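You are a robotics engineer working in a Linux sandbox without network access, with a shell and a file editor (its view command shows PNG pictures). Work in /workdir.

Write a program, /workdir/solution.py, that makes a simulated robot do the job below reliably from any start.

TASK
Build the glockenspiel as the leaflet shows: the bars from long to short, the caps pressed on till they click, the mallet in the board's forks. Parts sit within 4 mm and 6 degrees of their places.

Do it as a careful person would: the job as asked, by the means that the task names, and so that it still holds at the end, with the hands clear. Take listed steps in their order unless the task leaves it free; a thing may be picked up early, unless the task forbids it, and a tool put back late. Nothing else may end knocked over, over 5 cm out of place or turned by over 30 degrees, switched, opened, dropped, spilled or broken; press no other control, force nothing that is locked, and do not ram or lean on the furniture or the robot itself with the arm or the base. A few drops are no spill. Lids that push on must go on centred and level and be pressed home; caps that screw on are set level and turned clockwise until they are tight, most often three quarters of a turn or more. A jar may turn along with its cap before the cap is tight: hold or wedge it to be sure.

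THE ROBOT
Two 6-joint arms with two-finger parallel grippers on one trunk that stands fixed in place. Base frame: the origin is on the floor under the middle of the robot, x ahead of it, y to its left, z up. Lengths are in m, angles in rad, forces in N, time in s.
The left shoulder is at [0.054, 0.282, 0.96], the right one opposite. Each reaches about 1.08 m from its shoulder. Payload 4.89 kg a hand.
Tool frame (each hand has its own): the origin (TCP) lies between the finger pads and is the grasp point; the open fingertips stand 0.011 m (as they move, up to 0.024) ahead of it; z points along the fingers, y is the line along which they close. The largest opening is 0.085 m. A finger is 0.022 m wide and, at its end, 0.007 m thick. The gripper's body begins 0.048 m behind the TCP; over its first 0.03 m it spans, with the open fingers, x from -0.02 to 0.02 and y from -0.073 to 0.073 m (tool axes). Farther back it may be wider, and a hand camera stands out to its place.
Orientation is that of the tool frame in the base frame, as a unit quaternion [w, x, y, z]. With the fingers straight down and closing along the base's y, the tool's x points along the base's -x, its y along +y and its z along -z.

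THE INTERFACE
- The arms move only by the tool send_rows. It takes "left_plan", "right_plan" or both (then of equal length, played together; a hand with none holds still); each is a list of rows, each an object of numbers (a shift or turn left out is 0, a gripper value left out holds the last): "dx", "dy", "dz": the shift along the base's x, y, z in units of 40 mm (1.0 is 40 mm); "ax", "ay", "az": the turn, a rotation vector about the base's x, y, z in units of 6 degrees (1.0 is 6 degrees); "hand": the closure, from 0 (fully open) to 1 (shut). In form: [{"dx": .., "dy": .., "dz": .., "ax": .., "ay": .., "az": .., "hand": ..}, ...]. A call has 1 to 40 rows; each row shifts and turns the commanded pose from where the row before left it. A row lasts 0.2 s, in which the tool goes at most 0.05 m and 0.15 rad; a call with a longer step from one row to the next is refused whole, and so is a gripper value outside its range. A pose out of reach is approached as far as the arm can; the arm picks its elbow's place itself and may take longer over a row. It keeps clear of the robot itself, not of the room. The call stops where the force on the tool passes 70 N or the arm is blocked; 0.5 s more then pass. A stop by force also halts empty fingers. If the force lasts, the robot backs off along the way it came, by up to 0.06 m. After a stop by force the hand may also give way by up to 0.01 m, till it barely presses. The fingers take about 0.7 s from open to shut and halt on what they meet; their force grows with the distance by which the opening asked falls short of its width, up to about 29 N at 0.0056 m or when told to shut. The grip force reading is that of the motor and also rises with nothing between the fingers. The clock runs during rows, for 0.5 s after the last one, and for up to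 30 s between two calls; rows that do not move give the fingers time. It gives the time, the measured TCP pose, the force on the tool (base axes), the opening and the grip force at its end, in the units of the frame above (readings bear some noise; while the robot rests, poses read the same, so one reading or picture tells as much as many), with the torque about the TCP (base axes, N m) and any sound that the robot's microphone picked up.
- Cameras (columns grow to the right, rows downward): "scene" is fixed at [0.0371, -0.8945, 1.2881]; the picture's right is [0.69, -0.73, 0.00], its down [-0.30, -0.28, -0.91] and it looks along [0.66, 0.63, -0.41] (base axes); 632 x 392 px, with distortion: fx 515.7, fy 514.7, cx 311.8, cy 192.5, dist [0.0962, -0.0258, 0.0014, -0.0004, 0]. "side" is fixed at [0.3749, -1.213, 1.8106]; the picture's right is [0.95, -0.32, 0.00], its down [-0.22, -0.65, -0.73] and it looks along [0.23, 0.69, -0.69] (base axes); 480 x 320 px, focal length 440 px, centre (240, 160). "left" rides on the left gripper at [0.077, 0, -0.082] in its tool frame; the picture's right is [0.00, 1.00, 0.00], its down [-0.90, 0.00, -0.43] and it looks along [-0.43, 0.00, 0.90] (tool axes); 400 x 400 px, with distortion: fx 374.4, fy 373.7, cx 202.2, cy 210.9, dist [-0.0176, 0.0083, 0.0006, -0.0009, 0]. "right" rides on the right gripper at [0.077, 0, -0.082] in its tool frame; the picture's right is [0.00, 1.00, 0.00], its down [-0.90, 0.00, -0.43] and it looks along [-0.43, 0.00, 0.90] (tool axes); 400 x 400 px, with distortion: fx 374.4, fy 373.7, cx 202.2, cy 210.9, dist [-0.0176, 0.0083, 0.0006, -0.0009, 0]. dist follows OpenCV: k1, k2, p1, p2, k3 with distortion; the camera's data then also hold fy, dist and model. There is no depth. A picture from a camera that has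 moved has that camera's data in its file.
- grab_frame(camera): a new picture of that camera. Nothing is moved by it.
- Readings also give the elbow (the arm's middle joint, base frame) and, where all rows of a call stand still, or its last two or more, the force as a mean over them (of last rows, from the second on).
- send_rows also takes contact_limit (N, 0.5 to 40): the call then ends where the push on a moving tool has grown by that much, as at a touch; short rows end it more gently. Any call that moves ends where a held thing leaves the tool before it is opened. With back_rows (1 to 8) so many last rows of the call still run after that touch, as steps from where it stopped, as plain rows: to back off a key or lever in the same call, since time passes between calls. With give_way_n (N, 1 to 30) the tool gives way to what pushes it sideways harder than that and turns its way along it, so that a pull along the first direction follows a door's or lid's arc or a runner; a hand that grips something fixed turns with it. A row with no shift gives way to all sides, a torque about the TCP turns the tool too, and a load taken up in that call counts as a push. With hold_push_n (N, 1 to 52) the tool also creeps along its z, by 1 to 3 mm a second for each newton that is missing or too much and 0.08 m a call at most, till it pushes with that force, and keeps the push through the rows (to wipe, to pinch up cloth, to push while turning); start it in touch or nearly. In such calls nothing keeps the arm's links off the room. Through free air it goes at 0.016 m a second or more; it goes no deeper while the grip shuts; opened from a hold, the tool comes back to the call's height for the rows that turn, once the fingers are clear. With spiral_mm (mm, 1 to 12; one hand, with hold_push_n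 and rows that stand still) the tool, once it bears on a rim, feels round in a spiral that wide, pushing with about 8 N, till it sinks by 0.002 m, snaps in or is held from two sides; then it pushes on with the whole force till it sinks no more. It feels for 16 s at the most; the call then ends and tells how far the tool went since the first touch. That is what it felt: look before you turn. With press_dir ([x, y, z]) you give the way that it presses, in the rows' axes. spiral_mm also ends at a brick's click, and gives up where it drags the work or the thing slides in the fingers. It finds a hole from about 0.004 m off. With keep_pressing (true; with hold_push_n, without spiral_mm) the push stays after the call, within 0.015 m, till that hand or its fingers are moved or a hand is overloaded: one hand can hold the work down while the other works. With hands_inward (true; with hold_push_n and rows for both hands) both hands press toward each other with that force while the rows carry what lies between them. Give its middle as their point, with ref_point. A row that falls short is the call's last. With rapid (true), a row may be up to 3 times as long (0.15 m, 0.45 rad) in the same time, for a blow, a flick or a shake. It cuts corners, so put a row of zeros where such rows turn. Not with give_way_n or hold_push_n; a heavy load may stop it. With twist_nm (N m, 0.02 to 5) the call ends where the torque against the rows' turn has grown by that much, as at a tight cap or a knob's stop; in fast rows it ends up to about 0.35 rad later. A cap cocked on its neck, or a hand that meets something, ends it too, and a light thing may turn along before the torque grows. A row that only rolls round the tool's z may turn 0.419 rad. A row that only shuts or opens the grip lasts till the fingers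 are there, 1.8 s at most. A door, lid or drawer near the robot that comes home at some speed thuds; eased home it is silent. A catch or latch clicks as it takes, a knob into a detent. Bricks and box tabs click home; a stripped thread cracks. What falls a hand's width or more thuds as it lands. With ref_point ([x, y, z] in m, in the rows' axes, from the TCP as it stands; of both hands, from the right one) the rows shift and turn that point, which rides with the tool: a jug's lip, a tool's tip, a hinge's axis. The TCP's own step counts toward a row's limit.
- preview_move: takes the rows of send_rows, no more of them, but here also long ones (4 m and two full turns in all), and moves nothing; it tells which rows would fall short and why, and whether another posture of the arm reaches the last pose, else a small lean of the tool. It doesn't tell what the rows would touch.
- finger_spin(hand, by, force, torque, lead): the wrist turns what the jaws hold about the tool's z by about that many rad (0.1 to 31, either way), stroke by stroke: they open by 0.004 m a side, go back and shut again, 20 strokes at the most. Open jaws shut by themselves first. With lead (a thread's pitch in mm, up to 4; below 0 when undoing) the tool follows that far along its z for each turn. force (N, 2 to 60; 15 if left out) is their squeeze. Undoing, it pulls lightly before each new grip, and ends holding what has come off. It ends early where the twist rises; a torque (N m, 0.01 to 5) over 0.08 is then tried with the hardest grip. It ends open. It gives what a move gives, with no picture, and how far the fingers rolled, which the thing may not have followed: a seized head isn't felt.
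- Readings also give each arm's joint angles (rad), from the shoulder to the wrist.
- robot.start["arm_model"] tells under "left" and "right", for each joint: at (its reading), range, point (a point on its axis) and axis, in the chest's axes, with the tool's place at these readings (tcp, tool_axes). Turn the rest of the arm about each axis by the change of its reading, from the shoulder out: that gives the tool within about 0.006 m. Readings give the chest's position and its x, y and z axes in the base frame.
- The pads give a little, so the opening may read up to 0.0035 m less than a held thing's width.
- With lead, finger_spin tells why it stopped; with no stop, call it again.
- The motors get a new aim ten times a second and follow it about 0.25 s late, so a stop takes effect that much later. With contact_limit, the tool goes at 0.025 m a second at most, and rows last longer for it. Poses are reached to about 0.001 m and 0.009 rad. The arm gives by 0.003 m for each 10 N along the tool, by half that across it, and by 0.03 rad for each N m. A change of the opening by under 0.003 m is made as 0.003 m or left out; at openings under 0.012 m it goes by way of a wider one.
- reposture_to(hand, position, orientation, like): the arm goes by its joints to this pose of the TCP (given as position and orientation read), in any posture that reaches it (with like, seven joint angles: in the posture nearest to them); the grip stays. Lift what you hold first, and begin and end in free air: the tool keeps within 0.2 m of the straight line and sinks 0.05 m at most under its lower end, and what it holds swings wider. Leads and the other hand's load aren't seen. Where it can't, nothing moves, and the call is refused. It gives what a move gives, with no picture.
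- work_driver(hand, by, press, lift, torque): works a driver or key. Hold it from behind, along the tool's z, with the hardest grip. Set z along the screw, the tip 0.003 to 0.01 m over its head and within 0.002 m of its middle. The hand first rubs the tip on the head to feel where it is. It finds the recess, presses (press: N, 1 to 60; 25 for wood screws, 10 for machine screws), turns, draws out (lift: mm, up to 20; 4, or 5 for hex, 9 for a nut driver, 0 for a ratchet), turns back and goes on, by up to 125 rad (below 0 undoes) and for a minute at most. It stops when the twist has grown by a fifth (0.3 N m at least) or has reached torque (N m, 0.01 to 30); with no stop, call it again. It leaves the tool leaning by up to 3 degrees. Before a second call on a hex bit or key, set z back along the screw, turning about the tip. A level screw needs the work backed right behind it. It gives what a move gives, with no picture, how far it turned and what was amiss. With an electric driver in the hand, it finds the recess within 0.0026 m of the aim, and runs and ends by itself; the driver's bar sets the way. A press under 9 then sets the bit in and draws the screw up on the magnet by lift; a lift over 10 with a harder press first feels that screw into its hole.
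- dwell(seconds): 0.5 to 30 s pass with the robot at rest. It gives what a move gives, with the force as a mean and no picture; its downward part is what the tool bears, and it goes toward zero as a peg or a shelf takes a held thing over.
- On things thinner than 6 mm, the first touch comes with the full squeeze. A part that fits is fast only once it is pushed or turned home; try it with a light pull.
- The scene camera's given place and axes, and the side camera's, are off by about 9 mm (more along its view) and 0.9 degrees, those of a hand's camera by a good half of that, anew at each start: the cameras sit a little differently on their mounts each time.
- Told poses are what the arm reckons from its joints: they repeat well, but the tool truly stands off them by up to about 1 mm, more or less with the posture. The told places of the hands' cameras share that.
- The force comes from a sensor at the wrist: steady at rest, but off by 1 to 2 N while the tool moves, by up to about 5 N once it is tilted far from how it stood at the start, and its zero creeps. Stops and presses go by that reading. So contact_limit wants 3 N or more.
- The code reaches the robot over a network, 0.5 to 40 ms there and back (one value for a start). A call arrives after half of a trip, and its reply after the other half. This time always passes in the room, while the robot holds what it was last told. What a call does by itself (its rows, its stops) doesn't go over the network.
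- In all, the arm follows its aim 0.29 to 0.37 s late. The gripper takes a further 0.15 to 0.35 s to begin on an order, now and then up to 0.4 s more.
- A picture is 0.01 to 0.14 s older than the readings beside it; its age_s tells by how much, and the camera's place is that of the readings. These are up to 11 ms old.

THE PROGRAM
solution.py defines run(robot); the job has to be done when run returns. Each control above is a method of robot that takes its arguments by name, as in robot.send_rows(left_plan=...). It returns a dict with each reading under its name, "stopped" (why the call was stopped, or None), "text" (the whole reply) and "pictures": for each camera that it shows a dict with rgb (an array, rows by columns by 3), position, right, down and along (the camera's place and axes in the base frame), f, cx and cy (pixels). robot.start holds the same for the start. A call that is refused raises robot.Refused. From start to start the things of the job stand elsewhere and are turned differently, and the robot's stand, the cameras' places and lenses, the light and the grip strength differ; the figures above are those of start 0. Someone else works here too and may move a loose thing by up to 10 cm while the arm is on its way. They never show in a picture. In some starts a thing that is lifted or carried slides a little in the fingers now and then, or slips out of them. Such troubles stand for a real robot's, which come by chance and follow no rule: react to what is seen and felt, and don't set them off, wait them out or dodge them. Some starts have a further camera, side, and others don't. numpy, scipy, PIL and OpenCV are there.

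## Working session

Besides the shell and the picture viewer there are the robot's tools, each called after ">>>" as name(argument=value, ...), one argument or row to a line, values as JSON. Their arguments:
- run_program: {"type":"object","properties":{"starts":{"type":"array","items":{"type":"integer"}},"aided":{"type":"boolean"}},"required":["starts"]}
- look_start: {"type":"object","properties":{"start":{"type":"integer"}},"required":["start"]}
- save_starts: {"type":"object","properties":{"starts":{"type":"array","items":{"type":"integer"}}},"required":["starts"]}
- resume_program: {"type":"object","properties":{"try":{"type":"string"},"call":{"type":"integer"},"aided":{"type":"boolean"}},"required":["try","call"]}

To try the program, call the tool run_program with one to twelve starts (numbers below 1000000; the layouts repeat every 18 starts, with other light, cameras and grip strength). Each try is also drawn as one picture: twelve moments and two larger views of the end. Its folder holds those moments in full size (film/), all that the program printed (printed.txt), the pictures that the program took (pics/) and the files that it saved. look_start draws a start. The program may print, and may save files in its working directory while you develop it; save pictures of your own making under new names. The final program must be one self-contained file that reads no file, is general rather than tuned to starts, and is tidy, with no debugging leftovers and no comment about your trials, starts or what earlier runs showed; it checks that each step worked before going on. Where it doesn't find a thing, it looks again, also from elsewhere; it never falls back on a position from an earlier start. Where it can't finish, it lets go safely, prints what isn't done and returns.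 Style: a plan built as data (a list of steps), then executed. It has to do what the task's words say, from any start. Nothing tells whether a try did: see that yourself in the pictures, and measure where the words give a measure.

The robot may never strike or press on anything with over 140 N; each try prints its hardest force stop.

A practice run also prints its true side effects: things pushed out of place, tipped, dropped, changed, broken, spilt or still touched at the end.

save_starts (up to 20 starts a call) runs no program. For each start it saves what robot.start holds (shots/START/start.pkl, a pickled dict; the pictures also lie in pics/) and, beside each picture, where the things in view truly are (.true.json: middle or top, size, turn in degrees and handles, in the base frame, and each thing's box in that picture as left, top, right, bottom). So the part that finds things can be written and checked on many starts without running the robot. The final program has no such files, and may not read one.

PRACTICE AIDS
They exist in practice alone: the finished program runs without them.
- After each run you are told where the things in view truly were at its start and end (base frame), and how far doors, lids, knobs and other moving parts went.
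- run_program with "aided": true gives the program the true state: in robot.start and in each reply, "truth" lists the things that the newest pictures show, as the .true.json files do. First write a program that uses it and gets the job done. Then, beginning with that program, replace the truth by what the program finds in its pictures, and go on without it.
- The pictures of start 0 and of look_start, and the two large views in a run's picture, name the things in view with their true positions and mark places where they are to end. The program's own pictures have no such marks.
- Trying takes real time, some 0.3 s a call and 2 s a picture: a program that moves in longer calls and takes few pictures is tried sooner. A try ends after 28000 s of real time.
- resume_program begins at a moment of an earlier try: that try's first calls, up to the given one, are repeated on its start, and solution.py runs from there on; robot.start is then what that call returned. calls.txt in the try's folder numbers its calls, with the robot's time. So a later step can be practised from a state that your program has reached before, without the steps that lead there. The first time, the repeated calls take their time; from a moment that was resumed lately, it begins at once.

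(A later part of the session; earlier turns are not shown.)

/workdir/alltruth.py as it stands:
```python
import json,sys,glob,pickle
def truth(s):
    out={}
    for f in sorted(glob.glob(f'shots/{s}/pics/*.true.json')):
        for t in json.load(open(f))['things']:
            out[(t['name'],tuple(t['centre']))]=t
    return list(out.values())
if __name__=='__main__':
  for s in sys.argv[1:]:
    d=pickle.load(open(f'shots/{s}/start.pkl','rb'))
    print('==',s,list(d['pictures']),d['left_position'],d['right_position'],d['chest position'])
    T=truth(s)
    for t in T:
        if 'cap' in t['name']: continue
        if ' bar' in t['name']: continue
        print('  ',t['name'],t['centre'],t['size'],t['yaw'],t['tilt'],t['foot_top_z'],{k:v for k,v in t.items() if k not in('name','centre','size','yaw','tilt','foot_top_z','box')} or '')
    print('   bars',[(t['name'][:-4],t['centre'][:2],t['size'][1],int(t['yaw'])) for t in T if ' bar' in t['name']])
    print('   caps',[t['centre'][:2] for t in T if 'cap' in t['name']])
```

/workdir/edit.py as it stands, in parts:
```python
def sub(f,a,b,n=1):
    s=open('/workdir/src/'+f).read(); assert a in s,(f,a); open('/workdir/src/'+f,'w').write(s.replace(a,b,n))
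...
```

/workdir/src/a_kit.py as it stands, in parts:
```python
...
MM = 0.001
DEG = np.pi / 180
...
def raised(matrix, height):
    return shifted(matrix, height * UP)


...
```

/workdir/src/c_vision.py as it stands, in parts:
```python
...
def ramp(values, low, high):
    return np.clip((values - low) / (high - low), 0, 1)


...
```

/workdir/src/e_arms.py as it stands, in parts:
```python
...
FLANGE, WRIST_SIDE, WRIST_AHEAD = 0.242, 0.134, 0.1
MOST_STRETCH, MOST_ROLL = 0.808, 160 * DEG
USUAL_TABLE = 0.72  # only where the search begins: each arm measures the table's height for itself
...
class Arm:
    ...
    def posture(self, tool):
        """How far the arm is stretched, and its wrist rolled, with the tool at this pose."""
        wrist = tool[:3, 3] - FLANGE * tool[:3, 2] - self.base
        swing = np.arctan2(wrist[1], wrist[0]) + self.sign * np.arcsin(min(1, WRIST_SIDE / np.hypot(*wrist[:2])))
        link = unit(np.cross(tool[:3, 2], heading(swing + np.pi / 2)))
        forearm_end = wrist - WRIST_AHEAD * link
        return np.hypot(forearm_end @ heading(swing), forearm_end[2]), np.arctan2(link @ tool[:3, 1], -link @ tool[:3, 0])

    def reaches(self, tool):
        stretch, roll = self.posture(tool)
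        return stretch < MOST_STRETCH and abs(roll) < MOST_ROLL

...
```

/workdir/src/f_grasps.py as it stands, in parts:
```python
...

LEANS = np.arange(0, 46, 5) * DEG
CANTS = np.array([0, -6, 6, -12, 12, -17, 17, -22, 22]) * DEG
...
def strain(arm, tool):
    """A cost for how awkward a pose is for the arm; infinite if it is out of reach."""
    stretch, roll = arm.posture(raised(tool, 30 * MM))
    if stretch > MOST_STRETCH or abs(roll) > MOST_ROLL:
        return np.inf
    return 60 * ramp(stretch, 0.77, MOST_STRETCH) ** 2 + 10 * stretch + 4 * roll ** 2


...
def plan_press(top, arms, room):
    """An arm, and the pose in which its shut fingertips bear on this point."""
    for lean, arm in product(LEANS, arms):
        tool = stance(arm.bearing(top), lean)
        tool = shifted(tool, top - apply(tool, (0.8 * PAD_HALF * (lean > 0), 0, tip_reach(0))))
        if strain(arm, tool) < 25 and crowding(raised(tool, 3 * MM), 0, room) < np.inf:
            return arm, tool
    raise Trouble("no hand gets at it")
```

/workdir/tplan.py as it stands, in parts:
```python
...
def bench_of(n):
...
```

```bash
cd /workdir; cat src/g_bench.py
```

```text
# ---------------------------------------------------------------- the bench: what lies where

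CRUISE = 62 * MM
# Looks: the place (ahead of the board, toward the arm's side, up), the camera's distance, its yaw and lean in degrees.
BOARD_LOOKS = [((0, 0, 0), 0.45, 0, 0), ((0, 0.03, 0), 0.33, -50, 10), ((-0.05, 0, 0), 0.3, 0, 30),
               ((0, 0, 0), 0.33, 70, 10), ((-0.14, 0, 0), 0.33, 25, -15)]
STOCK_LOOKS = [((-0.14, 0.03, 0), 0.38, 25, -15), ((0.03, 0.03, 0), 0.42, 0, 0), ((0.1, 0.24, 0), 0.42, 0, 0),
               ((0.12, 0.47, 0), 0.42, 10, 0), ((-0.08, 0.47, 0), 0.42, -20, -5), ((-0.08, 0.24, 0), 0.42, 30, -5)]
SEAT_LOOKS = [((0, 0, 0.03), 0.28, -40, 10), ((0, 0, 0.03), 0.28, 0, 30), ((0, 0, 0.03), 0.28, 50, 10)]
LEAFLET_LOOKS = [((0.27, 0, 0.1), 0.6, 5, 30), ((0.27, 0, 0.1), 0.6, 22, 30)]

FOUND_SLACK = slack((4, 4, 4), (2, 2, 3))
LEVEL_SLACK = slack((4, 4, 4), (0.1, 0.1, 0.1))
RESTING_SLACK = slack((4, 4, 0.3), (0.1, 0.1, 3))
BOARD_SLACK = slack((3, 3, 0.4), (0.1, 0.1, 1))
PLAY_SLACKS = {"rail": slack((0.4, 0.4, 0.05), (0.02, 0.02, 0.15)), "bar": slack((0.8, 0.8, 0.1), (0.1, 0.1, 0.8)),
               "cap": slack((0.6, 0.6, 0.3), (0.1, 0.1, 0.1)), "mallet": slack((2, 0.7, 0.7), (0.1, 0.3, 0.5))}
DOUBT_SLACK = slack((2, 2, 2), (2, 2, 2))
WIDE, NARROW = (14, 9, 5, 3, 2), (5, 3, 2)


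class Bench:
    """The arms, and what is known of the things on the table."""

    def __init__(self, robot):
        self.robot = robot
        self.arms = [Arm(robot, side) for side in ("left", "right")]
        self.board, self.mallet = make_board(), make_mallet()
        self.rails = [make_rail("red", 1), make_rail("green", -1)]
        self.bars = [make_bar(index) for index in range(8)]
        self.caps = [make_cap(index) for index in range(8)]
        self.parts = [*self.rails, *self.bars, *self.caps, self.mallet]
        self.leaflet = []
        self.busy = None

    @property
    def table(self):
        return (self.busy or self.arms[0]).table

    @property
    def built(self):
        return [self.board] + [part for part in self.parts if part.fitted]

    def room(self, without=None):
        """The room that everything known takes, but for one part."""
        room = [(raised(np.eye(4), self.table), np.array([(-2, 2), (-2, 2), (-0.1, 0)]))] + self.leaflet
        for part in [self.board] + self.parts:
            if part.pose is not None and part is not without:
                room += part.room()
            if part.rack_pose is not None:
                room += [(part.rack_pose, box) for box in part.rack]
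        return room

    # ------------------------------------------------------------ getting about

    def park(self, arm):
        known = self.board.pose is not None
        swing = arm.bearing(self.board.pose[:3, 3]) + arm.sign * 35 * DEG if known else arm.bearing(arm.tool[:3, 3])
        self.travel(arm, arm.parking(swing), opening=FULL_OPENING)
        self.busy = None

    def park_all(self):
        for arm in self.ready_arms():
            self.park(arm)

    def over(self, tool, load=(), height=CRUISE):
        """The tool pose, raised as far as needed to have the hand and its load this high over the table."""
        lowest = min(apply(frame, corners(box))[:, 2].min() for frame, box in carried(tool, hand_room(0) + list(load)))
        return raised(tool, max(0, self.table + height - lowest))

    def travel(self, arm, target, load=(), opening=None):
        """Go up, across and down to the target, by a way that is in reach and clear of the leaflet."""
        if self.busy not in (None, arm):
            self.park(self.busy)
        self.busy = arm
        start, end = self.over(arm.tool, load), self.over(target, load)
        shape = hand_room(arm.opening) + list(load)

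        def fault(middle):
            way = [between(*leg, share) for leg in ((start, middle), (middle, end)) for share in np.arange(1, 6) / 6]
            near = [gaps(carried(tool, shape), self.leaflet).min() < 10 * MM for tool in way if self.leaflet]
            return sum(not arm.reaches(tool) for tool in way) + 10 * sum(near)

        half = between(start, end, 0.5)
        inward = -heading(arm.bearing(half[:3, 3]))
        middles = [pose(half[:3, 3] + pull * inward, turn_of(level((0, 0, 0), turn) @ half))
                   for turn in HALF_TURNS for pull in (0, 0.05, 0.1, 0.15, 0.2)]
        middle = middles[0] if fault(middles[0]) == 0 else min(middles, key=fault)
        if start[2, 3] > arm.tool[2, 3] + 3 * MM:
            arm.move(start, pace=0.5)
        stopped = arm.move(middle, end, target, pace=0.6 if load else 1.0, opening=opening)
        if stopped or np.linalg.norm((arm.tool - target)[:3, 3]) > 10 * MM:
            raise Trouble(f"the {arm.side} arm didn't get through ({stopped or 'it fell short'})")

    def look_at(self, arm, target, distance, yaw=0.0, lean=0.0):
        """A view of the target, as near to the wished direction as the arm gets; None if it can't be had."""
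        for more in np.arange(0, 46 * DEG - lean, 5 * DEG):
            tool = arm.viewpoint(target, distance, arm.bearing(target) + yaw * (1 - more / (70 * DEG)), lean + more)
            if arm.reaches(tool) and crowding(tool, FULL_OPENING, self.room()) == 0:
                self.travel(arm, tool, opening=FULL_OPENING)
                return arm.look()
        return None

    def tour(self, arm, looks, centre, turn=0.0):
        """Views for a list of looks round `centre`, all turned by `turn`."""
        frame = level((*centre[:2], arm.table), np.arctan2(centre[1], centre[0]))
        views = [self.look_at(arm, apply(frame, np.multiply(place, (1, arm.sign, 1))), distance,
                              arm.sign * yaw * DEG + turn, lean * DEG) for place, distance, yaw, lean in looks]
        return [view for view in views if view]

    def nearer_arm(self, place):
        return min(self.arms, key=lambda arm: apart(arm.base, place) - 0.1 * (arm is self.busy))

    def ready_arms(self):
        """The arms, the one that is out over the table first."""
        return sorted(self.arms, key=lambda arm: arm is not self.busy)

    def arms_by_nearness(self):
        return sorted(self.arms, key=lambda arm: apart(arm.base, self.board.pose[:3, 3]))

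    # ------------------------------------------------------------ surveys

    def board_guesses(self):
        """Places where the board may be, the likeliest first: from the scene camera, then all over the hands' range."""
        picture = self.robot.grab_frame(camera="scene")["pictures"]["scene"]
        view = View(picture, Camera(gains=grey_balance([picture])))
        middle = np.mean([self.robot.start[f"{arm.side}_position"] for arm in self.arms], axis=0)
        fits = [measure(self.board.outline, guess, slack((20, 20, 5), (1, 1, 5)), [view], (6, 4, 3, 2))
                for guess in spot(self.board.patch, [view], np.r_[middle[:2], self.table], 0.7, most=5, least=0.1)]
        seen = [fit.pose[:3, 3] for fit in sorted(fits, key=lambda fit: -fit.support) if fit.good(0.5, 50)]
        ahead = np.arctan2(middle[1], middle[0])
        return seen + [0.8 * heading(ahead + turn * DEG) + self.table * UP for turn in (0, 20, -20, 40, -40)]

    def find_board(self):
        self.park_all()
        for place in self.board_guesses():
            for view in self.tour(self.nearer_arm(place), BOARD_LOOKS[:1], place):
                for guess in spot(self.board.patch, [view], np.r_[place[:2], self.table], 0.4):
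                    fit = measure(self.board.outline, guess, slack((10, 10, 20), (1, 1, 3)), [view], WIDE)
                    if fit.good(0.7, 150):
                        self.board.pose = level(fit.pose[:3, 3], yaw_of(fit.pose))
                        self.park_all()
                        return
        raise Trouble("the board is nowhere to be seen")

    def calibrate(self, arm):
        """Learn the camera's mounting and the table's height from views of the bare board."""
        views = self.tour(arm, BOARD_LOOKS, self.board.pose[:3, 3])
        if len(views) < 3:
            return
        arm.camera.gains = grey_balance([view.picture for view in views])
        guess = (spot(self.board.patch, views, self.board.pose[:3, 3], 0.35, most=1) or [self.board.pose])[0]
        fit = Fit(self.board.outline, guess, slack((10, 10, 20), (0.05, 0.05, 3)), views)
        solve([fit], (20, 14, 10, 6, 4, 2, 2), arm.camera)
        if not fit.good(0.8, 600):
            arm.camera.offset = np.eye(4)
            raise Trouble(f"the {arm.side} camera's views of the board don't agree")
        self.board.pose, arm.table = forks_ahead(fit.pose, views), fit.pose[2, 3]

    def find_leaflet(self):
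        for arm in self.arms_by_nearness():
            pair = self.tour(arm, LEAFLET_LOOKS, self.board.pose[:3, 3])
            self.leaflet = leaflet_room(standing_points(*pair), arm.table) if len(pair) == 2 else []
            if self.leaflet:
                return

    def take_stock(self):
        """Look over the whole table, and find the instrument and all loose parts anew."""
        loose = [part for part in self.parts if not part.fitted]
        views = [view for arm in self.arms_by_nearness() for view in self.tour(arm, STOCK_LOOKS, self.board.pose[:3, 3])]
        self.follow_board(views)
        centre = self.board.pose[:3, 3]
        for part in loose:
            part.pose = None
        for part in loose:
            if part.kind != "cap":
                self.find(part, views, centre, 0.72)
        caps = [part for part in loose if part.kind == "cap"]
        for cap, fit in zip(caps, self.candidates(self.caps[0], views, centre, 0.72, most=20)):
            cap.pose = fit.pose

    # ------------------------------------------------------------ loose parts

    def measure_loose(self, part, guess, views, reaches=WIDE, swing=8 * DEG):
        """Fit a loose part as lying the way it is guessed to, or in any way if that fits much better."""
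        others = self.room(without=part)[1:]

        def fit_from(start, spread):
            return measure([Piece(part.outline, carried(inverse(start), others))], start, spread, views, reaches)

        rest = min(self.table + np.array(part.rests), key=lambda height: abs(height - guess[2, 3]))
        if abs(rest - guess[2, 3]) < 3.5 * MM and tilt_of(guess) < 2 * DEG:
            guess = level((*guess[:2, 3], rest), yaw_of(guess))
        fit = fit_from(guess, RESTING_SLACK)
        if part.kind != "cap" and not fit.good(0.9):
            free = fit_from(fit.pose, LEVEL_SLACK if part.kind == "mallet" else FOUND_SLACK)
            fit = free if free.support > fit.support + 0.1 else fit
        if part.kind == "mallet" and fit.good(0.6):
            aim_stick(fit, swing)
        return fit

    def candidates(self, part, views, centre, reach, most):
        """Good fits of the part round `centre` where no other part is known to be, the best first."""
        fits = []
        for rest in part.rests:
            for guess in spot(part.patch, views, np.r_[centre[:2], self.table + rest], reach, most):
                near = showing(views, guess[:3, 3])
                if near and part.kind == "mallet":
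                    fits.append(self.measure_loose(part, guess @ pose(-BALL), near, swing=np.pi))
                elif near:
                    fits.append(self.measure_loose(part, guess, near, NARROW if part.kind == "cap" else WIDE))
        taken = [other.pose[:3, 3] for other in self.parts if other is not part and other.pose is not None]
        for fit in sorted(fits, key=lambda fit: -fit.support * min(1, fit.count / 40) - 0.1 * (fit.slack is RESTING_SLACK)):
            if fit.good(0.8 if part.kind == "cap" else 0.72) and all(apart(fit.pose[:3, 3], at) > 11 * MM for at in taken):
                taken.append(fit.pose[:3, 3])
                yield fit

    def find(self, part, views, centre, reach):
        fit = next(self.candidates(part, views, centre, reach, most=8 if part.kind == "cap" else 3), None)
        part.pose = fit.pose if fit else None
        if fit and abs(fit.pose[2, 3] - self.table - part.rests[0]) < 3 * MM:
            part.rack_pose = fit.pose
        return fit is not None

    def confirm(self, part, view):
        """Measure a loose part in a close view; tells whether it lies where it was thought to."""
        was = part.pose
        fit = self.measure_loose(part, was, [view])
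        if fit.good(0.65):
            part.pose = fit.pose
            return True
        if not self.find(part, [view], was[:3, 3], 0.2):
            self.search(part, was[:3, 3])
        return False

    def search(self, part, near=None):
        """Look for a part from ever new places, first round `near`, then all over the table."""
        middle = self.board.pose[:3, 3]
        frame = level((*middle[:2], self.table), np.arctan2(middle[1], middle[0]))
        places = [apply(frame, (ahead, aside, 0)) for ahead in (-0.14, 0.1) for aside in (-0.5, -0.25, 0, 0.25, 0.5)]
        if near is not None:
            places = [np.r_[near[:2], self.table]] + sorted(places, key=lambda place: apart(place, near))
        for (yaw, lean), place in product(((0, -10), (50 * DEG, 0)), places):
            view = self.look_at(self.nearer_arm(place), place, 0.38, yaw, lean * DEG)
            if view and self.find(part, [view], place, 0.35):
                return
        raise Trouble(f"the {part.name} is nowhere to be seen")

    # ------------------------------------------------------------ the instrument

    def track(self, views, guess=None, doubted=()):
        """Measure the board and all that is on it, each part within its play unless it is doubted.

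        Gives each part's fit, or None if the views don't show the instrument there.
        """
        def outline(part):
            others = [box for other in self.built if other is not part for box in other.room()]
            return [Piece(part.outline, carried(inverse(part.pose), others))]

        guess = self.board.pose if guess is None else guess
        board = Fit(outline(self.board), level((*guess[:2, 3], self.table), yaw_of(guess)), BOARD_SLACK, views)
        fits = {self.board: board}
        for part in self.built[1:]:
            fits[part] = Fit(outline(part), part.seat, DOUBT_SLACK if part in doubted else PLAY_SLACKS[part.kind], views, board)
        solve(list(fits.values()), WIDE)
        if self.mallet in doubted:
            aim_stick(fits[self.mallet], 8 * DEG, 6 * DEG if len(views) > 1 else 0)
        sure = [fit for part, fit in fits.items() if part not in doubted]
        if sum(fit.found for fit in sure) < max(20, 0.6 * sum(fit.visible for fit in sure)):
            return None
        for part, fit in fits.items():
            part.pose = fit.pose
        return fits

    def follow_board(self, views):
        """Measure the instrument, also where it has been moved since it was last seen."""
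        was = self.board.pose
        views = showing(views, was[:3, 3], most=4)
        if self.track(views):
            return
        for guess in spot(self.board.patch, views, was[:3, 3], 0.4, least=0.1):
            if self.track(views, guess if guess[:2, 0] @ was[:2, 0] > 0 else turned(guess, np.pi)):
                return
        raise Trouble("the board isn't to be seen")

    def goal(self, part):
        """Where the part belongs now: bars and caps go by the pins, the rest by the board."""
        seat = self.board.pose @ part.seat
        if part.kind in ("bar", "cap") and all(rail.fitted for rail in self.rails):
            index = (self.bars if part.kind == "bar" else self.caps).index(part)
            back, front = (apply(rail.pose, mm(PIN_XS[index], 0, FELT_TOP)) for rail in self.rails)
            if part.kind == "cap":
                return level(back + BAR_TOP * MM * UP, yaw_of(seat))
            return level((back + front) / 2, np.arctan2(*(back - front)[1::-1]))
        return seat
```

```bash
cd /workdir; cat src/h_build.py; cat /tmp/t.py; cat retrack.py; cat d_log.py
```

```text
# ---------------------------------------------------------------- building

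POISE = 22 * MM
TOUCH = 5.0
FEEL_PUSH, CAP_PUSH = 12.0, 52.0
DOWN = [0, 0, -1]
HELD_SLACKS = {"rail": slack((3, 0.7, 1.5), (0.5, 3, 0.5)), "bar": slack((3, 0.7, 1.5), (1.5, 3, 0.7)),
               "cap": slack((3, 0.7, 0.4), (1, 2, 0.01)), "mallet": slack((3, 0.4, 2), (0.01, 3, 0.3))}


def sits_right(part, fit):
    most = slack((3, 2.5, 4), (90, 2.6, 1.6)) if part.kind == "mallet" else slack((3, 3, 3), (4, 3, 4))
    return bool(fit.good(0.5, 10) and np.all(np.abs(fit.off) < most))


class Builder:
    """Takes the parts and fits them, one at a time."""

    def __init__(self, bench):
        self.bench = bench
        self.grasp = None
        self.taken_from = None

    # ------------------------------------------------------------ taking a part

    def choose(self, part):
        """A grasp for the part; of the caps, which are all alike, the nearest one that can be taken."""
        bench = self.bench
        if part.kind == "cap":
            loose = [cap for cap in bench.caps if not cap.fitted and cap.pose is not None]
            others = sorted(loose, key=lambda cap: apart(cap.pose[:3, 3], bench.goal(part)[:3, 3]))
            for place in [cap.pose for cap in others]:
                other = next(cap for cap in loose + [part] if cap.pose is place)
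                part.pose, other.pose = other.pose, part.pose
                grasp = plan_grasp(part, bench.goal(part), bench.arms, bench.room(without=part))
                if grasp:
                    return grasp
        if part.pose is None:
            bench.search(part)
        grasp = plan_grasp(part, bench.goal(part), bench.arms, bench.room(without=part))
        if grasp is None:
            raise Trouble(f"no hand gets at the {part.name}")
        return grasp

    def pick(self, part):
        bench = self.bench
        for _ in range(4):
            grasp = self.choose(part)
            arm, part.pose = grasp.arm, turned(part.pose, grasp.pick_turn)
            bench.travel(arm, bench.over(part.pose @ inverse(grasp.held)), opening=grasp.opening)
            if bench.confirm(part, arm.look()):
                break
        else:
            raise Trouble(f"the {part.name} doesn't stay where it was seen")
        tool = part.pose @ inverse(grasp.held)
        arm.move(raised(tool, 30 * MM))
        if arm.move(tool, contact_limit=TOUCH):
            raise Trouble(f"the fingers met something on their way to the {part.name}")
        arm.grip(0.0)
        grasp.held = inverse(arm.tool) @ part.pose
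        self.grasp, self.taken_from, part.pose = grasp, part.pose, None
        if not self.holding():
            self.release()
            raise Trouble(f"the fingers didn't shut on the {part.name}")
        self.see_held()

    def holding(self):
        return -4.5 * MM < self.grasp.arm.opening - self.grasp.part.hold.width < 3 * MM

    def see_held(self):
        """Measure how the part lies in the hand; gives the view, less what the part hides."""
        grasp, part = self.grasp, self.grasp.part
        if not self.holding():
            raise Trouble(f"the {part.name} isn't in the hand")
        view = grasp.arm.look()
        fit = max((measure(part.outline, grasp.pose, HELD_SLACKS[part.kind], [view], reaches)
                   for reaches in (NARROW, (24, *WIDE))), key=lambda fit: fit.found)
        if fit.good(0.6, 6):
            grasp.held = inverse(grasp.arm.tool) @ fit.pose
        elif part.kind in ("rail", "bar"):  # a cap may not show on a dark ground, nor a ball behind the fingers
            raise Trouble(f"the {part.name} doesn't lie in the hand as it should")
        return view.behind(part.room(grasp.pose))

    # ------------------------------------------------------------ seating it

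    def seat(self, height=0.0):
        """The pose that the held part has when it is this high over its seat."""
        return raised(turned(self.bench.goal(self.grasp.part), self.grasp.seat_turn), height)

    def miss(self, height):
        """How far the held part's corners are from where they would be this high over its seat: aside, and up."""
        ends = corners(self.grasp.part.boxes[0])
        off = apply(self.grasp.pose, ends) - apply(self.seat(height), ends)
        return apart(off, 0).max(), np.abs(off[:, 2]).max()

    def align(self):
        """Bring the held part right over its seat, measuring both in the same pictures."""
        bench, grasp, arm = self.bench, self.grasp, self.grasp.arm
        first = self.seat(50 * MM) @ inverse(grasp.held)
        if grasp.part.kind == "rail":
            end = apply(self.seat(), mm(-PEG_X, 0, 0))
            first = shifted(first, end - apply(first @ arm.mount, (0, -0.04, 0.24)))
        bench.travel(arm, bench.over(first, grasp.load), grasp.load)
        views = []
        for _ in range(4):
            views = views[:1] + [self.see_held()]
            if not bench.track(views):
                raise Trouble("the board isn't where it was")
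            aside, up = self.miss(POISE)
            if aside < 0.9 * MM and up < 3 * MM:
                return
            target = self.seat(POISE) @ inverse(grasp.held)
            if aside > 10 * MM:
                bench.travel(arm, raised(target, 25 * MM), grasp.load)
            arm.settle(target, apply(grasp.held, corners(grasp.part.boxes[0])))

    def lower(self):
        """Lower the held part onto its pegs or pins; tells whether it went on."""
        grasp, arm, drop = self.grasp, self.grasp.arm, DROPS[self.grasp.part.kind]
        arm.snapped = False
        arm.move(raised(arm.tool, self.seat(drop)[2, 3] - grasp.pose[2, 3]), contact_limit=TOUCH)
        if grasp.part.kind == "cap":
            if self.miss(0)[1] > 6 * MM:
                arm.send([{}] * 6, hold_push_n=FEEL_PUSH, press_dir=DOWN, spiral_mm=4)
            grasp.part.clicked = arm.snapped
            return self.holding() and self.miss(0)[1] < 6 * MM
        self.see_held()
        aside, up = self.miss(drop)
        return aside < 2.5 * MM and up < 4 * MM

    def release(self):
        """Open the fingers a little and draw them up."""
        arm = self.grasp.arm
        arm.grip(max(self.grasp.part.hold.width, arm.opening, 8 * MM) + RELEASE_SPARE)
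        self.grasp = None
        arm.move(raised(arm.tool, 50 * MM), pace=0.4)

    def inspect(self, part, arm):
        """Tells whether the part is seen on its seat: from where the hand is, or else from round about."""
        bench, goal = self.bench, self.bench.goal(part)
        for afar in (False, True):
            part.pose, part.fitted = goal, True
            fits = bench.track(bench.tour(arm, SEAT_LOOKS, goal[:3, 3]) if afar else [arm.look()], doubted=[part])
            if fits and sits_right(part, fits[part]):
                return True
        part.pose, part.fitted = None, False
        return False

    def fit(self, part):
        self.pick(part)
        arm = self.grasp.arm
        for _ in range(3):
            self.align()
            if self.lower():
                break
        else:
            raise Trouble(f"the {part.name} won't go on")
        self.release()
        if not self.inspect(part, arm):
            raise Trouble(f"the {part.name} doesn't sit right")

    def press(self, cap):
        """Press a cap with the shut fingertips till it clicks."""
        if cap.clicked:
            return
        arm, tool = plan_press(raised(cap.pose, CAP_TOP * MM)[:3, 3], self.bench.ready_arms(), self.bench.room(without=cap))
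        self.bench.travel(arm, raised(tool, 15 * MM), opening=0.0)
        arm.snapped = False
        arm.move(raised(tool, -3 * MM), contact_limit=TOUCH)
        arm.send([{}] * 8, hold_push_n=CAP_PUSH, press_dir=DOWN)
        cap.clicked = arm.snapped
        arm.move(raised(arm.tool, 30 * MM), pace=0.4)
        if not cap.clicked:
            raise Trouble(f"{cap.name} didn't click")

    def review(self):
        """Look over the whole instrument; the rails, now covered, are judged by the bars on them."""
        bench, centre = self.bench, self.bench.board.pose[:3, 3]
        shown = [part for part in bench.parts if part.kind != "rail"]
        fits = bench.track(bench.tour(bench.nearer_arm(centre), SEAT_LOOKS, centre), doubted=shown)
        amiss = [part.name for part in shown if not (fits and sits_right(part, fits[part]))]
        if amiss:
            raise Trouble("not seen in place: " + ", ".join(amiss))

    # ------------------------------------------------------------ after a mishap

    def put_back(self):
        """Set down what the hand still holds where it was taken from."""
        if self.grasp and self.grasp.arm.opening > 2 * MM:
            arm, tool = self.grasp.arm, self.taken_from @ inverse(self.grasp.held)
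            self.bench.travel(arm, raised(tool, 25 * MM), self.grasp.load)
            arm.move(raised(tool, -2 * MM), contact_limit=TOUCH)
            self.grasp.part.pose = self.grasp.pose
            self.release()
        self.grasp = None


# ---------------------------------------------------------------- the plan

TRIES = 4


@dataclass
class Step:
    """What is to be done, the action that does and checks it, and what goes before another try."""
    words: str
    action: callable
    subject: tuple = ()
    afresh: callable = None


def make_plan(bench, builder):
    plan = [Step("find the board", bench.find_board)]
    plan += [Step(f"calibrate the {arm.side} camera", bench.calibrate, (arm,)) for arm in bench.arms]
    plan += [Step("find the leaflet", bench.find_leaflet), Step("find the parts", bench.take_stock)]
    for part in bench.parts:
        plan.append(Step(f"fit the {part.name}", builder.fit, (part,), bench.take_stock))
        if part.kind == "cap":
            plan.append(Step(f"press {part.name} home", builder.press, (part,), bench.take_stock))
    return plan + [Step("check the instrument", builder.review, (), bench.take_stock)]


def carry_out(step, builder):
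    """Tells whether the step worked, at once or at a later try."""
    for attempt in range(TRIES):
        try:
            builder.put_back()
            if attempt and step.afresh:
                step.afresh()
            step.action(*step.subject)
            return True
        except (Trouble, builder.bench.robot.Refused) as trouble:
            print(f"Trying to {step.words}: {trouble}.")
    return False


def run(robot):
    bench = Bench(robot)
    builder = Builder(bench)
    plan = make_plan(bench, builder)
    while plan and carry_out(plan[0], builder):
        plan.pop(0)
    if plan:
        print("Not done:", "; ".join(step.words for step in plan))
    carry_out(Step("clear the hands", bench.park_all), builder)
import sys; sys.path.insert(0,'/workdir')
from retrack import *
from tstick import TR
for name in ('016_start1','016_start2','016_start4','018_start3','018_start5','018_start9','018_start12','018_start14','018_start17'):
    R=Run(name); x,y,yaw=TR[int(name.split('start')[1])]; out=[name[4:],(x,y,yaw)]
    S=pickle.load(open(R.dir+'/states.pkl','rb')); n0,n1=S['find the parts']['n'],S['fit the red rail']['n']
    b=bench_at(R,n1+1); cam={a.side:a.camera for a in b.arms}
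    views=[mkview(R.pic(n),cam[list(R.rec[n-1][2]['pictures'])[0]]) for n in range(n0+1,n1+1) if R.rec[n-1][2]['pictures']]
    b.mallet.pose=b.mallet.rack_pose=None
    out+=[(fmt(f.pose),round(f.support,2)) for f in b.candidates(b.mallet,views,b.board.pose[:3,3],0.72,3)]
    print(*out)
    ds=[d for d in R.fits if d['who']=='track' and len(d['kids'])==19]
    for d in [ds[0],ds[-1]] if ds else []:
        b,views=prepared(R,d); dd=[b.mallet] if len(views)==1 else b.parts[2:]; fits=b.track(views,doubted=dd)
        print('    ',fd(fits[b.mallet].off),'%.2f'%min(fits[p].support for p in dd),[p.name for p in dd if not sits_right(p,fits[p])])
from dev import *
class FR:
    def __init__(s,st): s.start=st
def bench_at(R,n):
    """bench in the state of the step in which call n lies"""
    S=pickle.load(open(R.dir+'/states.pkl','rb')); st=max((s for s in S.values() if s['n']<n),key=lambda s:s['n'])
    b=Bench(FR(R.start))
    for p,(po,fi,cl,ra) in zip([b.board]+b.parts,st['parts']): p.pose,p.fitted,p.clicked,p.rack_pose=po,fi,cl,ra
    for a,(off,g,t,base,m) in zip(b.arms,st['arms']): a.camera.offset,a.camera.gains,a.table=off,g,t
    b.leaflet=st['leaflet']; return b
def prepared(R,d):
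    b=bench_at(R,d['n']); f=R.mk(d,False); side=[k for k in R.rec[d['n']-1][2]['pictures']]
    b.busy=b.arms[0 if side==['left'] else 1]
    b.board.pose=d['guess']
    for p,(o,po) in zip(b.parts,d['kids']): p.pose,p.fitted=po,True
    return b,f.views
# ---- dev recorder
import pickle as _pk, time as _tm, traceback as _tb, sys as _sys
_LOG=open('log.txt','w'); _REC=[]; _N=[0]; _VIEWS=[]
def _l(*a): print(*a,file=_LOG,flush=True)
def _f(T): return '(%.1f %.1f %.1f|y%.1f t%.1f)'%(*(T[:3,3]*1000),np.degrees(yaw_of(T)),np.degrees(tilt_of(T)))
def _d(d): return '(%.2f %.2f %.2f|%.2f %.2f %.2f)'%(*(d[:3]*1000),*np.degrees(d[3:]))
def _who():
    f=_sys._getframe(2)
    while f.f_code.co_name in('send','move','grip'): f=f.f_back
    return f.f_code.co_name
class _Rec:
    def __init__(s,r): s._r=r; s.start=r.start; s.Refused=r.Refused
    def __getattr__(s,n):
        def call(**k):
            r=getattr(s._r,n)(**k); _N[0]+=1
            for c,p in (r.get('pictures') or {}).items(): p['call']=_N[0]
            q=dict(r); q['pictures']={c:{a:b for a,b in p.items() if a!='rgb'} for c,p in (r.get('pictures') or {}).items()}
            _REC.append((n,k,q))
            if n!='grab_frame' and n!='preview_move':
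                h='left' if 'left_plan' in k or k.get('hand')=='left' else 'right'; rows=k.get(h+'_plan',[])
                o={a:b for a,b in k.items() if 'plan' not in a}
                ex={a:b for a,b in r.items() if not a.startswith(("left_","right_","chest")) and "joints allow" not in a and "stopped" not in a and a not in('text','pictures','stopped','time_s','truth')}
                _l('   #%d %s %s n%d'%(_N[0],_who(),h[0],len(rows)),o or '','t%.0f'%r['time_s'],np.round(np.array(r[h+'_position'])*1000,1),'F',r[h+'_contact_force'],'w%.1f'%(r[h+'_width']*1000),(r['stopped'] or '').split('): ')[-1][:30],str(ex or '')[:200],('TEXT '+r['text'][:60]+' .. '+r['text'][-150:]).replace(chr(10),'|') if 'hold_push_n' in k and 'VERB' in globals() else '')
            return r
        return call
def _ser(o): return [(type(x).__name__,{k:(_ser(v) if k=='outline' else v) for k,v in x.__dict__.items()}) for x in o]
_solve=solve
def solve(fits,*a,**k):
    _solve(fits,*a,**k); fr=_sys._getframe(1)
    while fr.f_code.co_name in('measure','measure_loose','fit_from','<listcomp>','<genexpr>'): fr=fr.f_back
    who=fr.f_code.co_name; p=fr.f_locals.get('part'); f=fits[0]; name=getattr(p,'name','')
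    if who!='candidates' or f.support>0.4: _VIEWS.append(dict(who=who,n=_N[0],name=name,outline=_ser(f.outline),guess=f.guess,pose=f.pose,slack=f.slack,sup=f.support,count=f.count,kids=[(_ser(g.outline),g.pose) for g in fits[1:]],views=[(v.picture.get('call'),v.camera.offset,v.camera.gains,np.packbits(v.free>0.5)) for v in f.views]))
    calls=[v.picture.get('call') for v in f.views]
    if who=='track':
        _l('  track',len(fits),calls,_f(f.pose),'d',_d(f.off),'sup %.2f'%(sum(g.found for g in fits)/max(1,sum(g.visible for g in fits))))
        for q,g in fr.f_locals['fits'].items():
            if q in fr.f_locals['doubted']: _l('  seated',q.name,calls,_d(g.off),'sup %.2f n%d'%(g.support,g.count))
    elif who!='candidates' or f.support>0.5: _l('  fit',who,name,calls,_f(f.pose),'d',_d(f.off),'sup %.2f n%d'%(f.support,f.count))
    if len(a)>1: _l('  camera',_d(difference(np.eye(4),a[1].offset)),a[1].gains)
    return fits
_pg=plan_grasp
def plan_grasp(part,*a,**k):
    t=_tm.process_time(); g=_pg(part,*a,**k)
    if g is None: _l('plan',part.name,'NONE',_f(part.pose))
    else:
        T=inverse(g.held); _l('plan',part.name,_f(part.pose),g.arm.side,'lean %.0f cant %.0f'%(np.degrees(np.arcsin(-T[2,0])),np.degrees(np.arcsin(T[2,1]))),'x %.0f open %.0f turns %.0f %.0f'%(T[0,3]*1000,g.opening*1000,np.degrees(g.pick_turn),np.degrees(g.seat_turn)),'%.1fs'%(_tm.process_time()-t))
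    return g
_ti=Trouble.__init__
def _tinit(s,*a): _l('TROUBLE #%d'%_N[0],*a); _ti(s,*a)
Trouble.__init__=_tinit
_STATES={}; _co=carry_out
def carry_out(step,builder):
    b=builder.bench
    _STATES[step.words]=dict(n=_N[0],parts=[(p.pose,p.fitted,p.clicked,p.rack_pose) for p in [b.board]+b.parts],arms=[(a.camera.offset,a.camera.gains,a.table,a.base,a.mount) for a in b.arms],leaflet=b.leaflet,busy=b.arms.index(b.busy) if b.busy else None)
    _l('STEP',step.words,'after #%d'%_N[0]); return _co(step,builder)
_run=run
def run(robot):
    t=_tm.time()
    try: _run(_Rec(robot))
    except BaseException: _l(_tb.format_exc()); print(_tb.format_exc()[-400:])
    finally:
        st=dict(robot.start)
        _pk.dump((st,_REC),open('rec.pkl','wb')); _pk.dump(_VIEWS,open('fits.pkl','wb')); _pk.dump(_STATES,open('states.pkl','wb')); _l('real %.0f cpu %.0f'%(_tm.time()-t,_tm.process_time()))
```

```bash
cd /workdir; cat d_near.py; cat tplan.py; cat dev.py; grep -n "TROUBLE\|^plan" runs/018_start17/log.txt | head -30
```

```text
def run(robot):
    bench=Bench(robot); bench.park_all(); out=open('near.txt','w')
    for arm in bench.arms:
        for bearing in (-60,-20,10,40,80):
            b=arm.sign*bearing*DEG
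            for lean,roll,z in ((0,0,.755),(15,0,.755),(-10,0,.755),(5,75,.755),(5,-75,.755),(15,0,.84),(25,0,.95),(-15,30,1.0)):
                row=[]
                for r in (0.42,0.38,0.35,0.32,0.29):
                    tool=shifted(stance(b+(roll+20*arm.sign)*DEG,lean*DEG),np.r_[(arm.base+r*heading(b))[:2],z])
                    rows=rows_between(arm.tool,tool,1.0)
                    rep=robot.preview_move(**{arm.side+'_plan':rows})
                    t=rep['text']; bad='short by' in t
                    row.append('%.0f%s'%(arm.posture(tool)[0]*1000,'X' if bad else ''))
                    if bad: row.append(t[t.index('short by')-45:][:70].replace('\n',' ')); break
                print(arm.side,bearing,lean,roll,z,*row,file=out)
        if arm.side=='left': print(rep['text'][:300])
from dev import *
from alltruth import truth
class FR:
    def __init__(s,n): s.start=pickle.load(open(f'/workdir/shots/{n}/start.pkl','rb'))
def bench_of(n):
    b=Bench(FR(n)); T=truth(n); caps=iter(b.caps)
    for t in T:
        nm=t['name'].replace('felted ','').replace('glockenspiel ',''); yaw=np.radians(t['yaw'])
        if nm=='board': b.board.pose=level((*t['centre'][:2],0.72),yaw)
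        elif nm=='pin cap':
            c=next(caps,None)
            if c: c.pose=level((*t['centre'][:2],0.72))
        else:
            p=[p for p in b.parts if p.name==nm]
            if not p: continue
            p=p[0]; p.pose=level((*t['centre'][:2],0.72+p.rests[0]),yaw+(np.pi/2 if p.kind=='bar' else 0)); p.rack_pose=p.pose
    return b
def desc(g,goal):
    if g is None: return 'NONE'
    T=inverse(g.held); s1=g.arm.posture(raised(turned(g.part.pose,g.pick_turn)@T,.03)); s2=g.arm.posture(raised(turned(goal,g.seat_turn)@T,.03))
    return '%s L%.0f C%.0f x%.0f s%.0f/%.0f r%.0f/%.0f'%(g.arm.side[0],np.degrees(np.arcsin(-T[2,0])),np.degrees(np.arcsin(T[2,1])),T[0,3]*1000,s1[0]*1000,s2[0]*1000,np.degrees(s1[1]),np.degrees(s2[1]))+(' away' if g.part.kind=='mallet' and T[0,0]<0 else '')
if __name__=='__main__':
  kinds=sys.argv[1].split(',')
  for n in map(int,sys.argv[2:] or range(18)):
    b=bench_of(n); out=[]
    for p in b.parts:
        goal=b.goal(p)
        if p.kind in kinds and p.pose is not None: out.append(p.name.split()[0]+' '+desc(plan_grasp(p,goal,b.arms,b.room(without=p)),goal))
        p.pose,p.fitted=goal,True
    print(n,' | '.join(out))
import glob,pickle,json,os,sys
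import numpy as np,cv2
exec(compile(''.join(open(f).read() for f in sorted(glob.glob('/workdir/src/*.py'))),'joined','exec'))
MOUNT=np.eye(4); MOUNT[:3,:3]=Rotation.from_matrix(np.array([[0,1,0],[-0.903,0,-0.43],[-0.43,0,0.903]]).T).as_matrix(); MOUNT[:3,3]=[0.077,0,-0.082]
def mkview(d,cam,w=0.085): return View(d,cam).behind([(told_pose(d)@inverse(MOUNT),b) for b in finger_boxes(w)])
def draw(view,items,sc=3,mask=False,reach=2,crop=None):
    im=cv2.resize(np.ascontiguousarray(view.picture['rgb']),None,fx=sc,fy=sc,interpolation=cv2.INTER_CUBIC)
    f=lambda p:tuple(int(round(x)) for x in np.clip((p+0.5)*sc-0.5,-5000,5000))
    fr=view.free
    if mask:
        cs,_=cv2.findContours(cv2.resize((fr<0.5).astype(np.uint8),None,fx=sc,fy=sc,interpolation=cv2.INTER_NEAREST),cv2.RETR_LIST,cv2.CHAIN_APPROX_SIMPLE); cv2.drawContours(im,cs,-1,(0,255,255),1)
    for ol,fp in items:
        eye=apply(inverse(fp),view.eye)
        for s in ol:
            for P,T,N,c in s.edges(eye):
                for a,b in zip(view.project(apply(fp,P-T*0.0005)),view.project(apply(fp,P+T*0.0005))): cv2.line(im,f(a),f(b),(0,255,0),1)
        if reach:
            for p in sight(view,ol,fp,reach).pixels: cv2.circle(im,f(p),1,(255,0,255),-1)
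    if crop is not None:
        x0,y0,x1,y1=[int(c*sc) for c in crop]; im=im[y0:y1,x0:x1]
    return im
def save(ims,cols,out='/workdir/v/a.png'):
    h=max(i.shape[0] for i in ims);w=max(i.shape[1] for i in ims)
    W=np.zeros((h*((len(ims)+cols-1)//cols),w*cols,3),np.uint8)
    for k,i in enumerate(ims): W[(k//cols)*h:(k//cols)*h+i.shape[0],(k%cols)*w:(k%cols)*w+i.shape[1]]=i
    cv2.imwrite(out,W[...,::-1])
def fmt(T): return '(%.1f %.1f %.1f | yaw %.2f tilt %.2f)'%(*(T[:3,3]*1000),np.degrees(yaw_of(T)),np.degrees(tilt_of(T)))
def fd(d): return '(%.2f %.2f %.2f | %.2f %.2f %.2f)'%(*(d[:3]*1000),*np.degrees(d[3:]))

def deser(o): return [globals()[n](**{k:(deser(v) if k=='outline' else v) for k,v in d.items()}) for n,d in o]
class Run:
    def __init__(s,name):
        s.dir=sorted(glob.glob('/workdir/runs/%s*'%name))[0]; s.start,s.rec=pickle.load(open(s.dir+'/rec.pkl','rb'))
        s.fits=pickle.load(open(s.dir+'/fits.pkl','rb')) if os.path.exists(s.dir+'/fits.pkl') else []
        ps=sorted([f for f in glob.glob(s.dir+'/pics/*.png') if not os.path.basename(f).startswith('000_')],key=lambda f:int(os.path.basename(f).split('_')[0]))
        gs=[i+1 for i,c in enumerate(s.rec) if c[2]['pictures']]; s.png=dict(zip(gs,ps[-len(gs):]))
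    def reply(s,n):
        r=dict(s.rec[n-1][2]); r['pictures']={c:dict(p,rgb=cv2.imread(s.png[n])[...,::-1].copy()) for c,p in r['pictures'].items()}; return r
    def pic(s,n): return list(s.reply(n)['pictures'].values())[0]
    def fit(s,n,who=None,k=-1):
        d=[f for f in s.fits if f['n']==n and (who is None or f['who']==who)][k]; return s.mk(d)
    def mk(s,d,ol=True):
        vs=[]
        for c,off,g,fr in d['views']:
            v=View(s.pic(c),Camera(off,g)); v.free=np.unpackbits(fr)[:v.free.size].reshape(v.free.shape).astype(np.float32); vs.append(v)
        f=Fit(deser(d['outline']) if ol else None,d['guess'],d['slack'],vs,None,d['pose'],d['count'],d['count'],d['count']/max(d['sup'],1e-3))
        f.kids=[(deser(o),p) for o,p in d.get('kids',[])]; return f
class Fake:
    Refused=KeyError
    def __init__(s,run): s.run=run; s.n=0; s.start=run.start
    def __getattr__(s,name):
        def call(**k):
            s.n+=1
            if s.n>len(s.run.rec) or s.run.rec[s.n-1][0]!=name: raise StopIteration('replay diverged at %d'%s.n)
            return s.run.reply(s.n)
        return call
167:plan red rail (825.1 321.3 719.7|y47.6 t0.0) left lean 5 cant -0 x -1 open 32 turns 0 0 0.1s
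199:plan green rail (830.1 217.1 719.6|y39.3 t0.0) left lean 5 cant -0 x -1 open 32 turns 0 0 0.1s
225:plan red bar (313.3 621.7 731.6|y43.7 t0.0) left lean 15 cant -0 x -3 open 41 turns 0 0 0.0s
227:TROUBLE #99 the left arm didn't get through (it fell short)
344:plan red bar (313.1 621.6 731.3|y43.8 t0.0) left lean 15 cant -0 x -3 open 41 turns 0 0 0.0s
347:TROUBLE #126 the left arm didn't get through (it fell short)
466:plan red bar (313.5 621.8 731.3|y43.7 t0.0) left lean 15 cant -0 x -3 open 41 turns 0 0 0.0s
469:TROUBLE #153 the left arm didn't get through (it fell short)
591:plan red bar (313.3 621.6 731.4|y43.8 t0.0) left lean 15 cant -0 x -3 open 41 turns 0 0 0.0s
594:TROUBLE #180 the left arm didn't get through (it fell short)
```

```bash
cd /workdir; cat edit.py; python3 - <<'E'
from edit import *
sub('e_arms','MOST_STRETCH, MOST_ROLL = 0.808, 160 * DEG','LEAST_STRETCH, MOST_STRETCH, MOST_ROLL = 0.19, 0.808, 160 * DEG')
sub('e_arms','return stretch < MOST_STRETCH and abs(roll) < MOST_ROLL','return LEAST_STRETCH < stretch < MOST_STRETCH and abs(roll) < MOST_ROLL')
sub('f_grasps','''    stretch, roll = arm.posture(raised(tool, 30 * MM))
    if stretch > MOST_STRETCH or abs(roll) > MOST_ROLL:
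        return np.inf
    return 60 * ramp(stretch, 0.77, MOST_STRETCH) ** 2 + 10 * stretch + 4 * roll ** 2''','''    if not (arm.reaches(tool) and arm.reaches(raised(tool, 30 * MM))):
        return np.inf
    stretch, roll = arm.posture(raised(tool, 30 * MM))
    near_limit = max(ramp(stretch, 0.77, MOST_STRETCH), ramp(-stretch, -0.25, -LEAST_STRETCH))
    return 60 * near_limit ** 2 + 10 * stretch + 4 * roll ** 2''')
sub('f_grasps','LEANS = np.arange(0, 46, 5) * DEG','LEANS = np.arange(-15, 46, 5) * DEG')
sub('f_grasps','for lean, arm in product(LEANS, arms):','for lean, arm in product(LEANS[LEANS >= 0], arms):')
E
python3 tplan.py rail,bar,mallet 17 9 3 8 0; python3 -c "
from tplan import *
b=bench_of(17); print([a.base for a in b.arms])"
```

```text
def sub(f,a,b,n=1):
    s=open('/workdir/src/'+f).read(); assert a in s,(f,a); open('/workdir/src/'+f,'w').write(s.replace(a,b,n))
def cut(f,a,b,new):
    s=open('/workdir/src/'+f).read(); i=s.index(a); j=s.index(b,i) if b else len(s); open('/workdir/src/'+f,'w').write(s[:i]+new+s[j:])
17 red l L5 C-0 x-1 s651/516 r-46/63 | green l L5 C-0 x-1 s676/460 r-45/53 | red l L15 C-0 x-3 s131/377 r23/-26 | orange l L15 C-0 x-3 s351/400 r11/-29 | yellow l L15 C-0 x-3 s169/424 r-2/-32 | green l L15 C-0 x-3 s355/448 r24/-35 | teal l L15 C-0 x-3 s359/474 r4/-38 | blue l L15 C-0 x-3 s130/500 r35/-40 | purple l L15 C-0 x-3 s350/526 r18/-42 | pink l L15 C-0 x-3 s145/553 r10/-44 | mallet l L5 C-0 x19 s360/429 r45/49 away
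9 red r L5 C-0 x-1 s697/765 r13/13 | green r L10 C-0 x-3 s565/770 r4/11 | red l L29 C17 x-64 s381/786 r17/76 | orange l L34 C12 x-6 s667/792 r20/71 | yellow l L35 C6 x-6 s436/780 r5/71 | green l L30 C-0 x-4 s708/778 r23/69 | teal l L20 C-0 x-3 s711/770 r14/68 | blue l L15 C-0 x-3 s494/753 r19/66 | purple l L15 C-0 x-3 s746/726 r21/65 | pink l L15 C-0 x-3 s490/699 r9/64 | mallet r L10 C0 x35 s555/776 r-89/20
3 red r L20 C-0 x-65 s555/783 r10/-70 | green r L10 C-0 x-3 s629/776 r4/-70 | red l L15 C-0 x-3 s488/729 r9/-5 | orange l L15 C-0 x-3 s715/738 r-7/-7 | yellow l L15 C-0 x-3 s506/747 r-1/-9 | green l L15 C-0 x-3 s688/758 r0/-12 | teal l L15 C-0 x-3 s733/770 r-11/-14 | blue l L20 C-0 x-3 s468/766 r14/-15 | purple l L25 C-0 x-3 s665/765 r-4/-17 | pink l L25 C-0 x-3 s459/780 r4/-19 | mallet r L5 C-0 x33 s544/705 r-72/-65
8 red r L25 C-0 x-66 s463/779 r-7/-75 | green r L10 C-0 x-3 s625/772 r6/-74 | red l L15 C-0 x-3 s471/660 r8/-10 | orange l L15 C-0 x-3 s689/672 r6/-13 | yellow l L15 C-0 x-3 s492/685 r-2/-15 | green l L15 C-0 x-3 s689/699 r13/-17 | teal l L15 C-0 x-3 s693/714 r2/-19 | blue l L15 C-0 x-3 s469/731 r13/-21 | purple l L15 C-0 x-3 s687/748 r10/-23 | pink l L15 C-0 x-3 s480/766 r3/-25 | mallet r L5 C-0 x33 s611/699 r-72/-70
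0 red r L5 C-0 x-1 s582/768 r-6/-72 | green r L5 C-0 x-1 s717/701 r57/-77 | red l L15 C-0 x-3 s505/721 r5/-16 | orange l L15 C-0 x-3 s765/735 r-5/-18 | yellow l L15 C-0 x-3 s529/750 r-5/-20 | green l L15 C-0 x-3 s745/767 r2/-22 | teal l L20 C-0 x-3 s763/768 r-9/-24 | blue l L25 C-0 x-3 s464/772 r10/-25 | purple l L30 C-0 x-4 s703/778 r-2/-27 | pink r L15 C-0 x-3 s744/641 r45/10 | mallet r L5 C-0 x33 s584/618 r-64/-75
[array([0.0599, 0.42  , 0.9601]), array([ 0.0599, -0.42  ,  0.9601])]Traceback (most recent call last):
  File "<stdin>", line 2, in <module>
  File "/workdir/edit.py", line 2, in sub
    s=open('/workdir/src/'+f).read(); assert a in s,(f,a); open('/workdir/src/'+f,'w').write(s.replace(a,b,n))
      ~~~~^^^^^^^^^^^^^^^^^^^
FileNotFoundError: [Errno 2] No such file or directory: '/workdir/src/e_arms'
```

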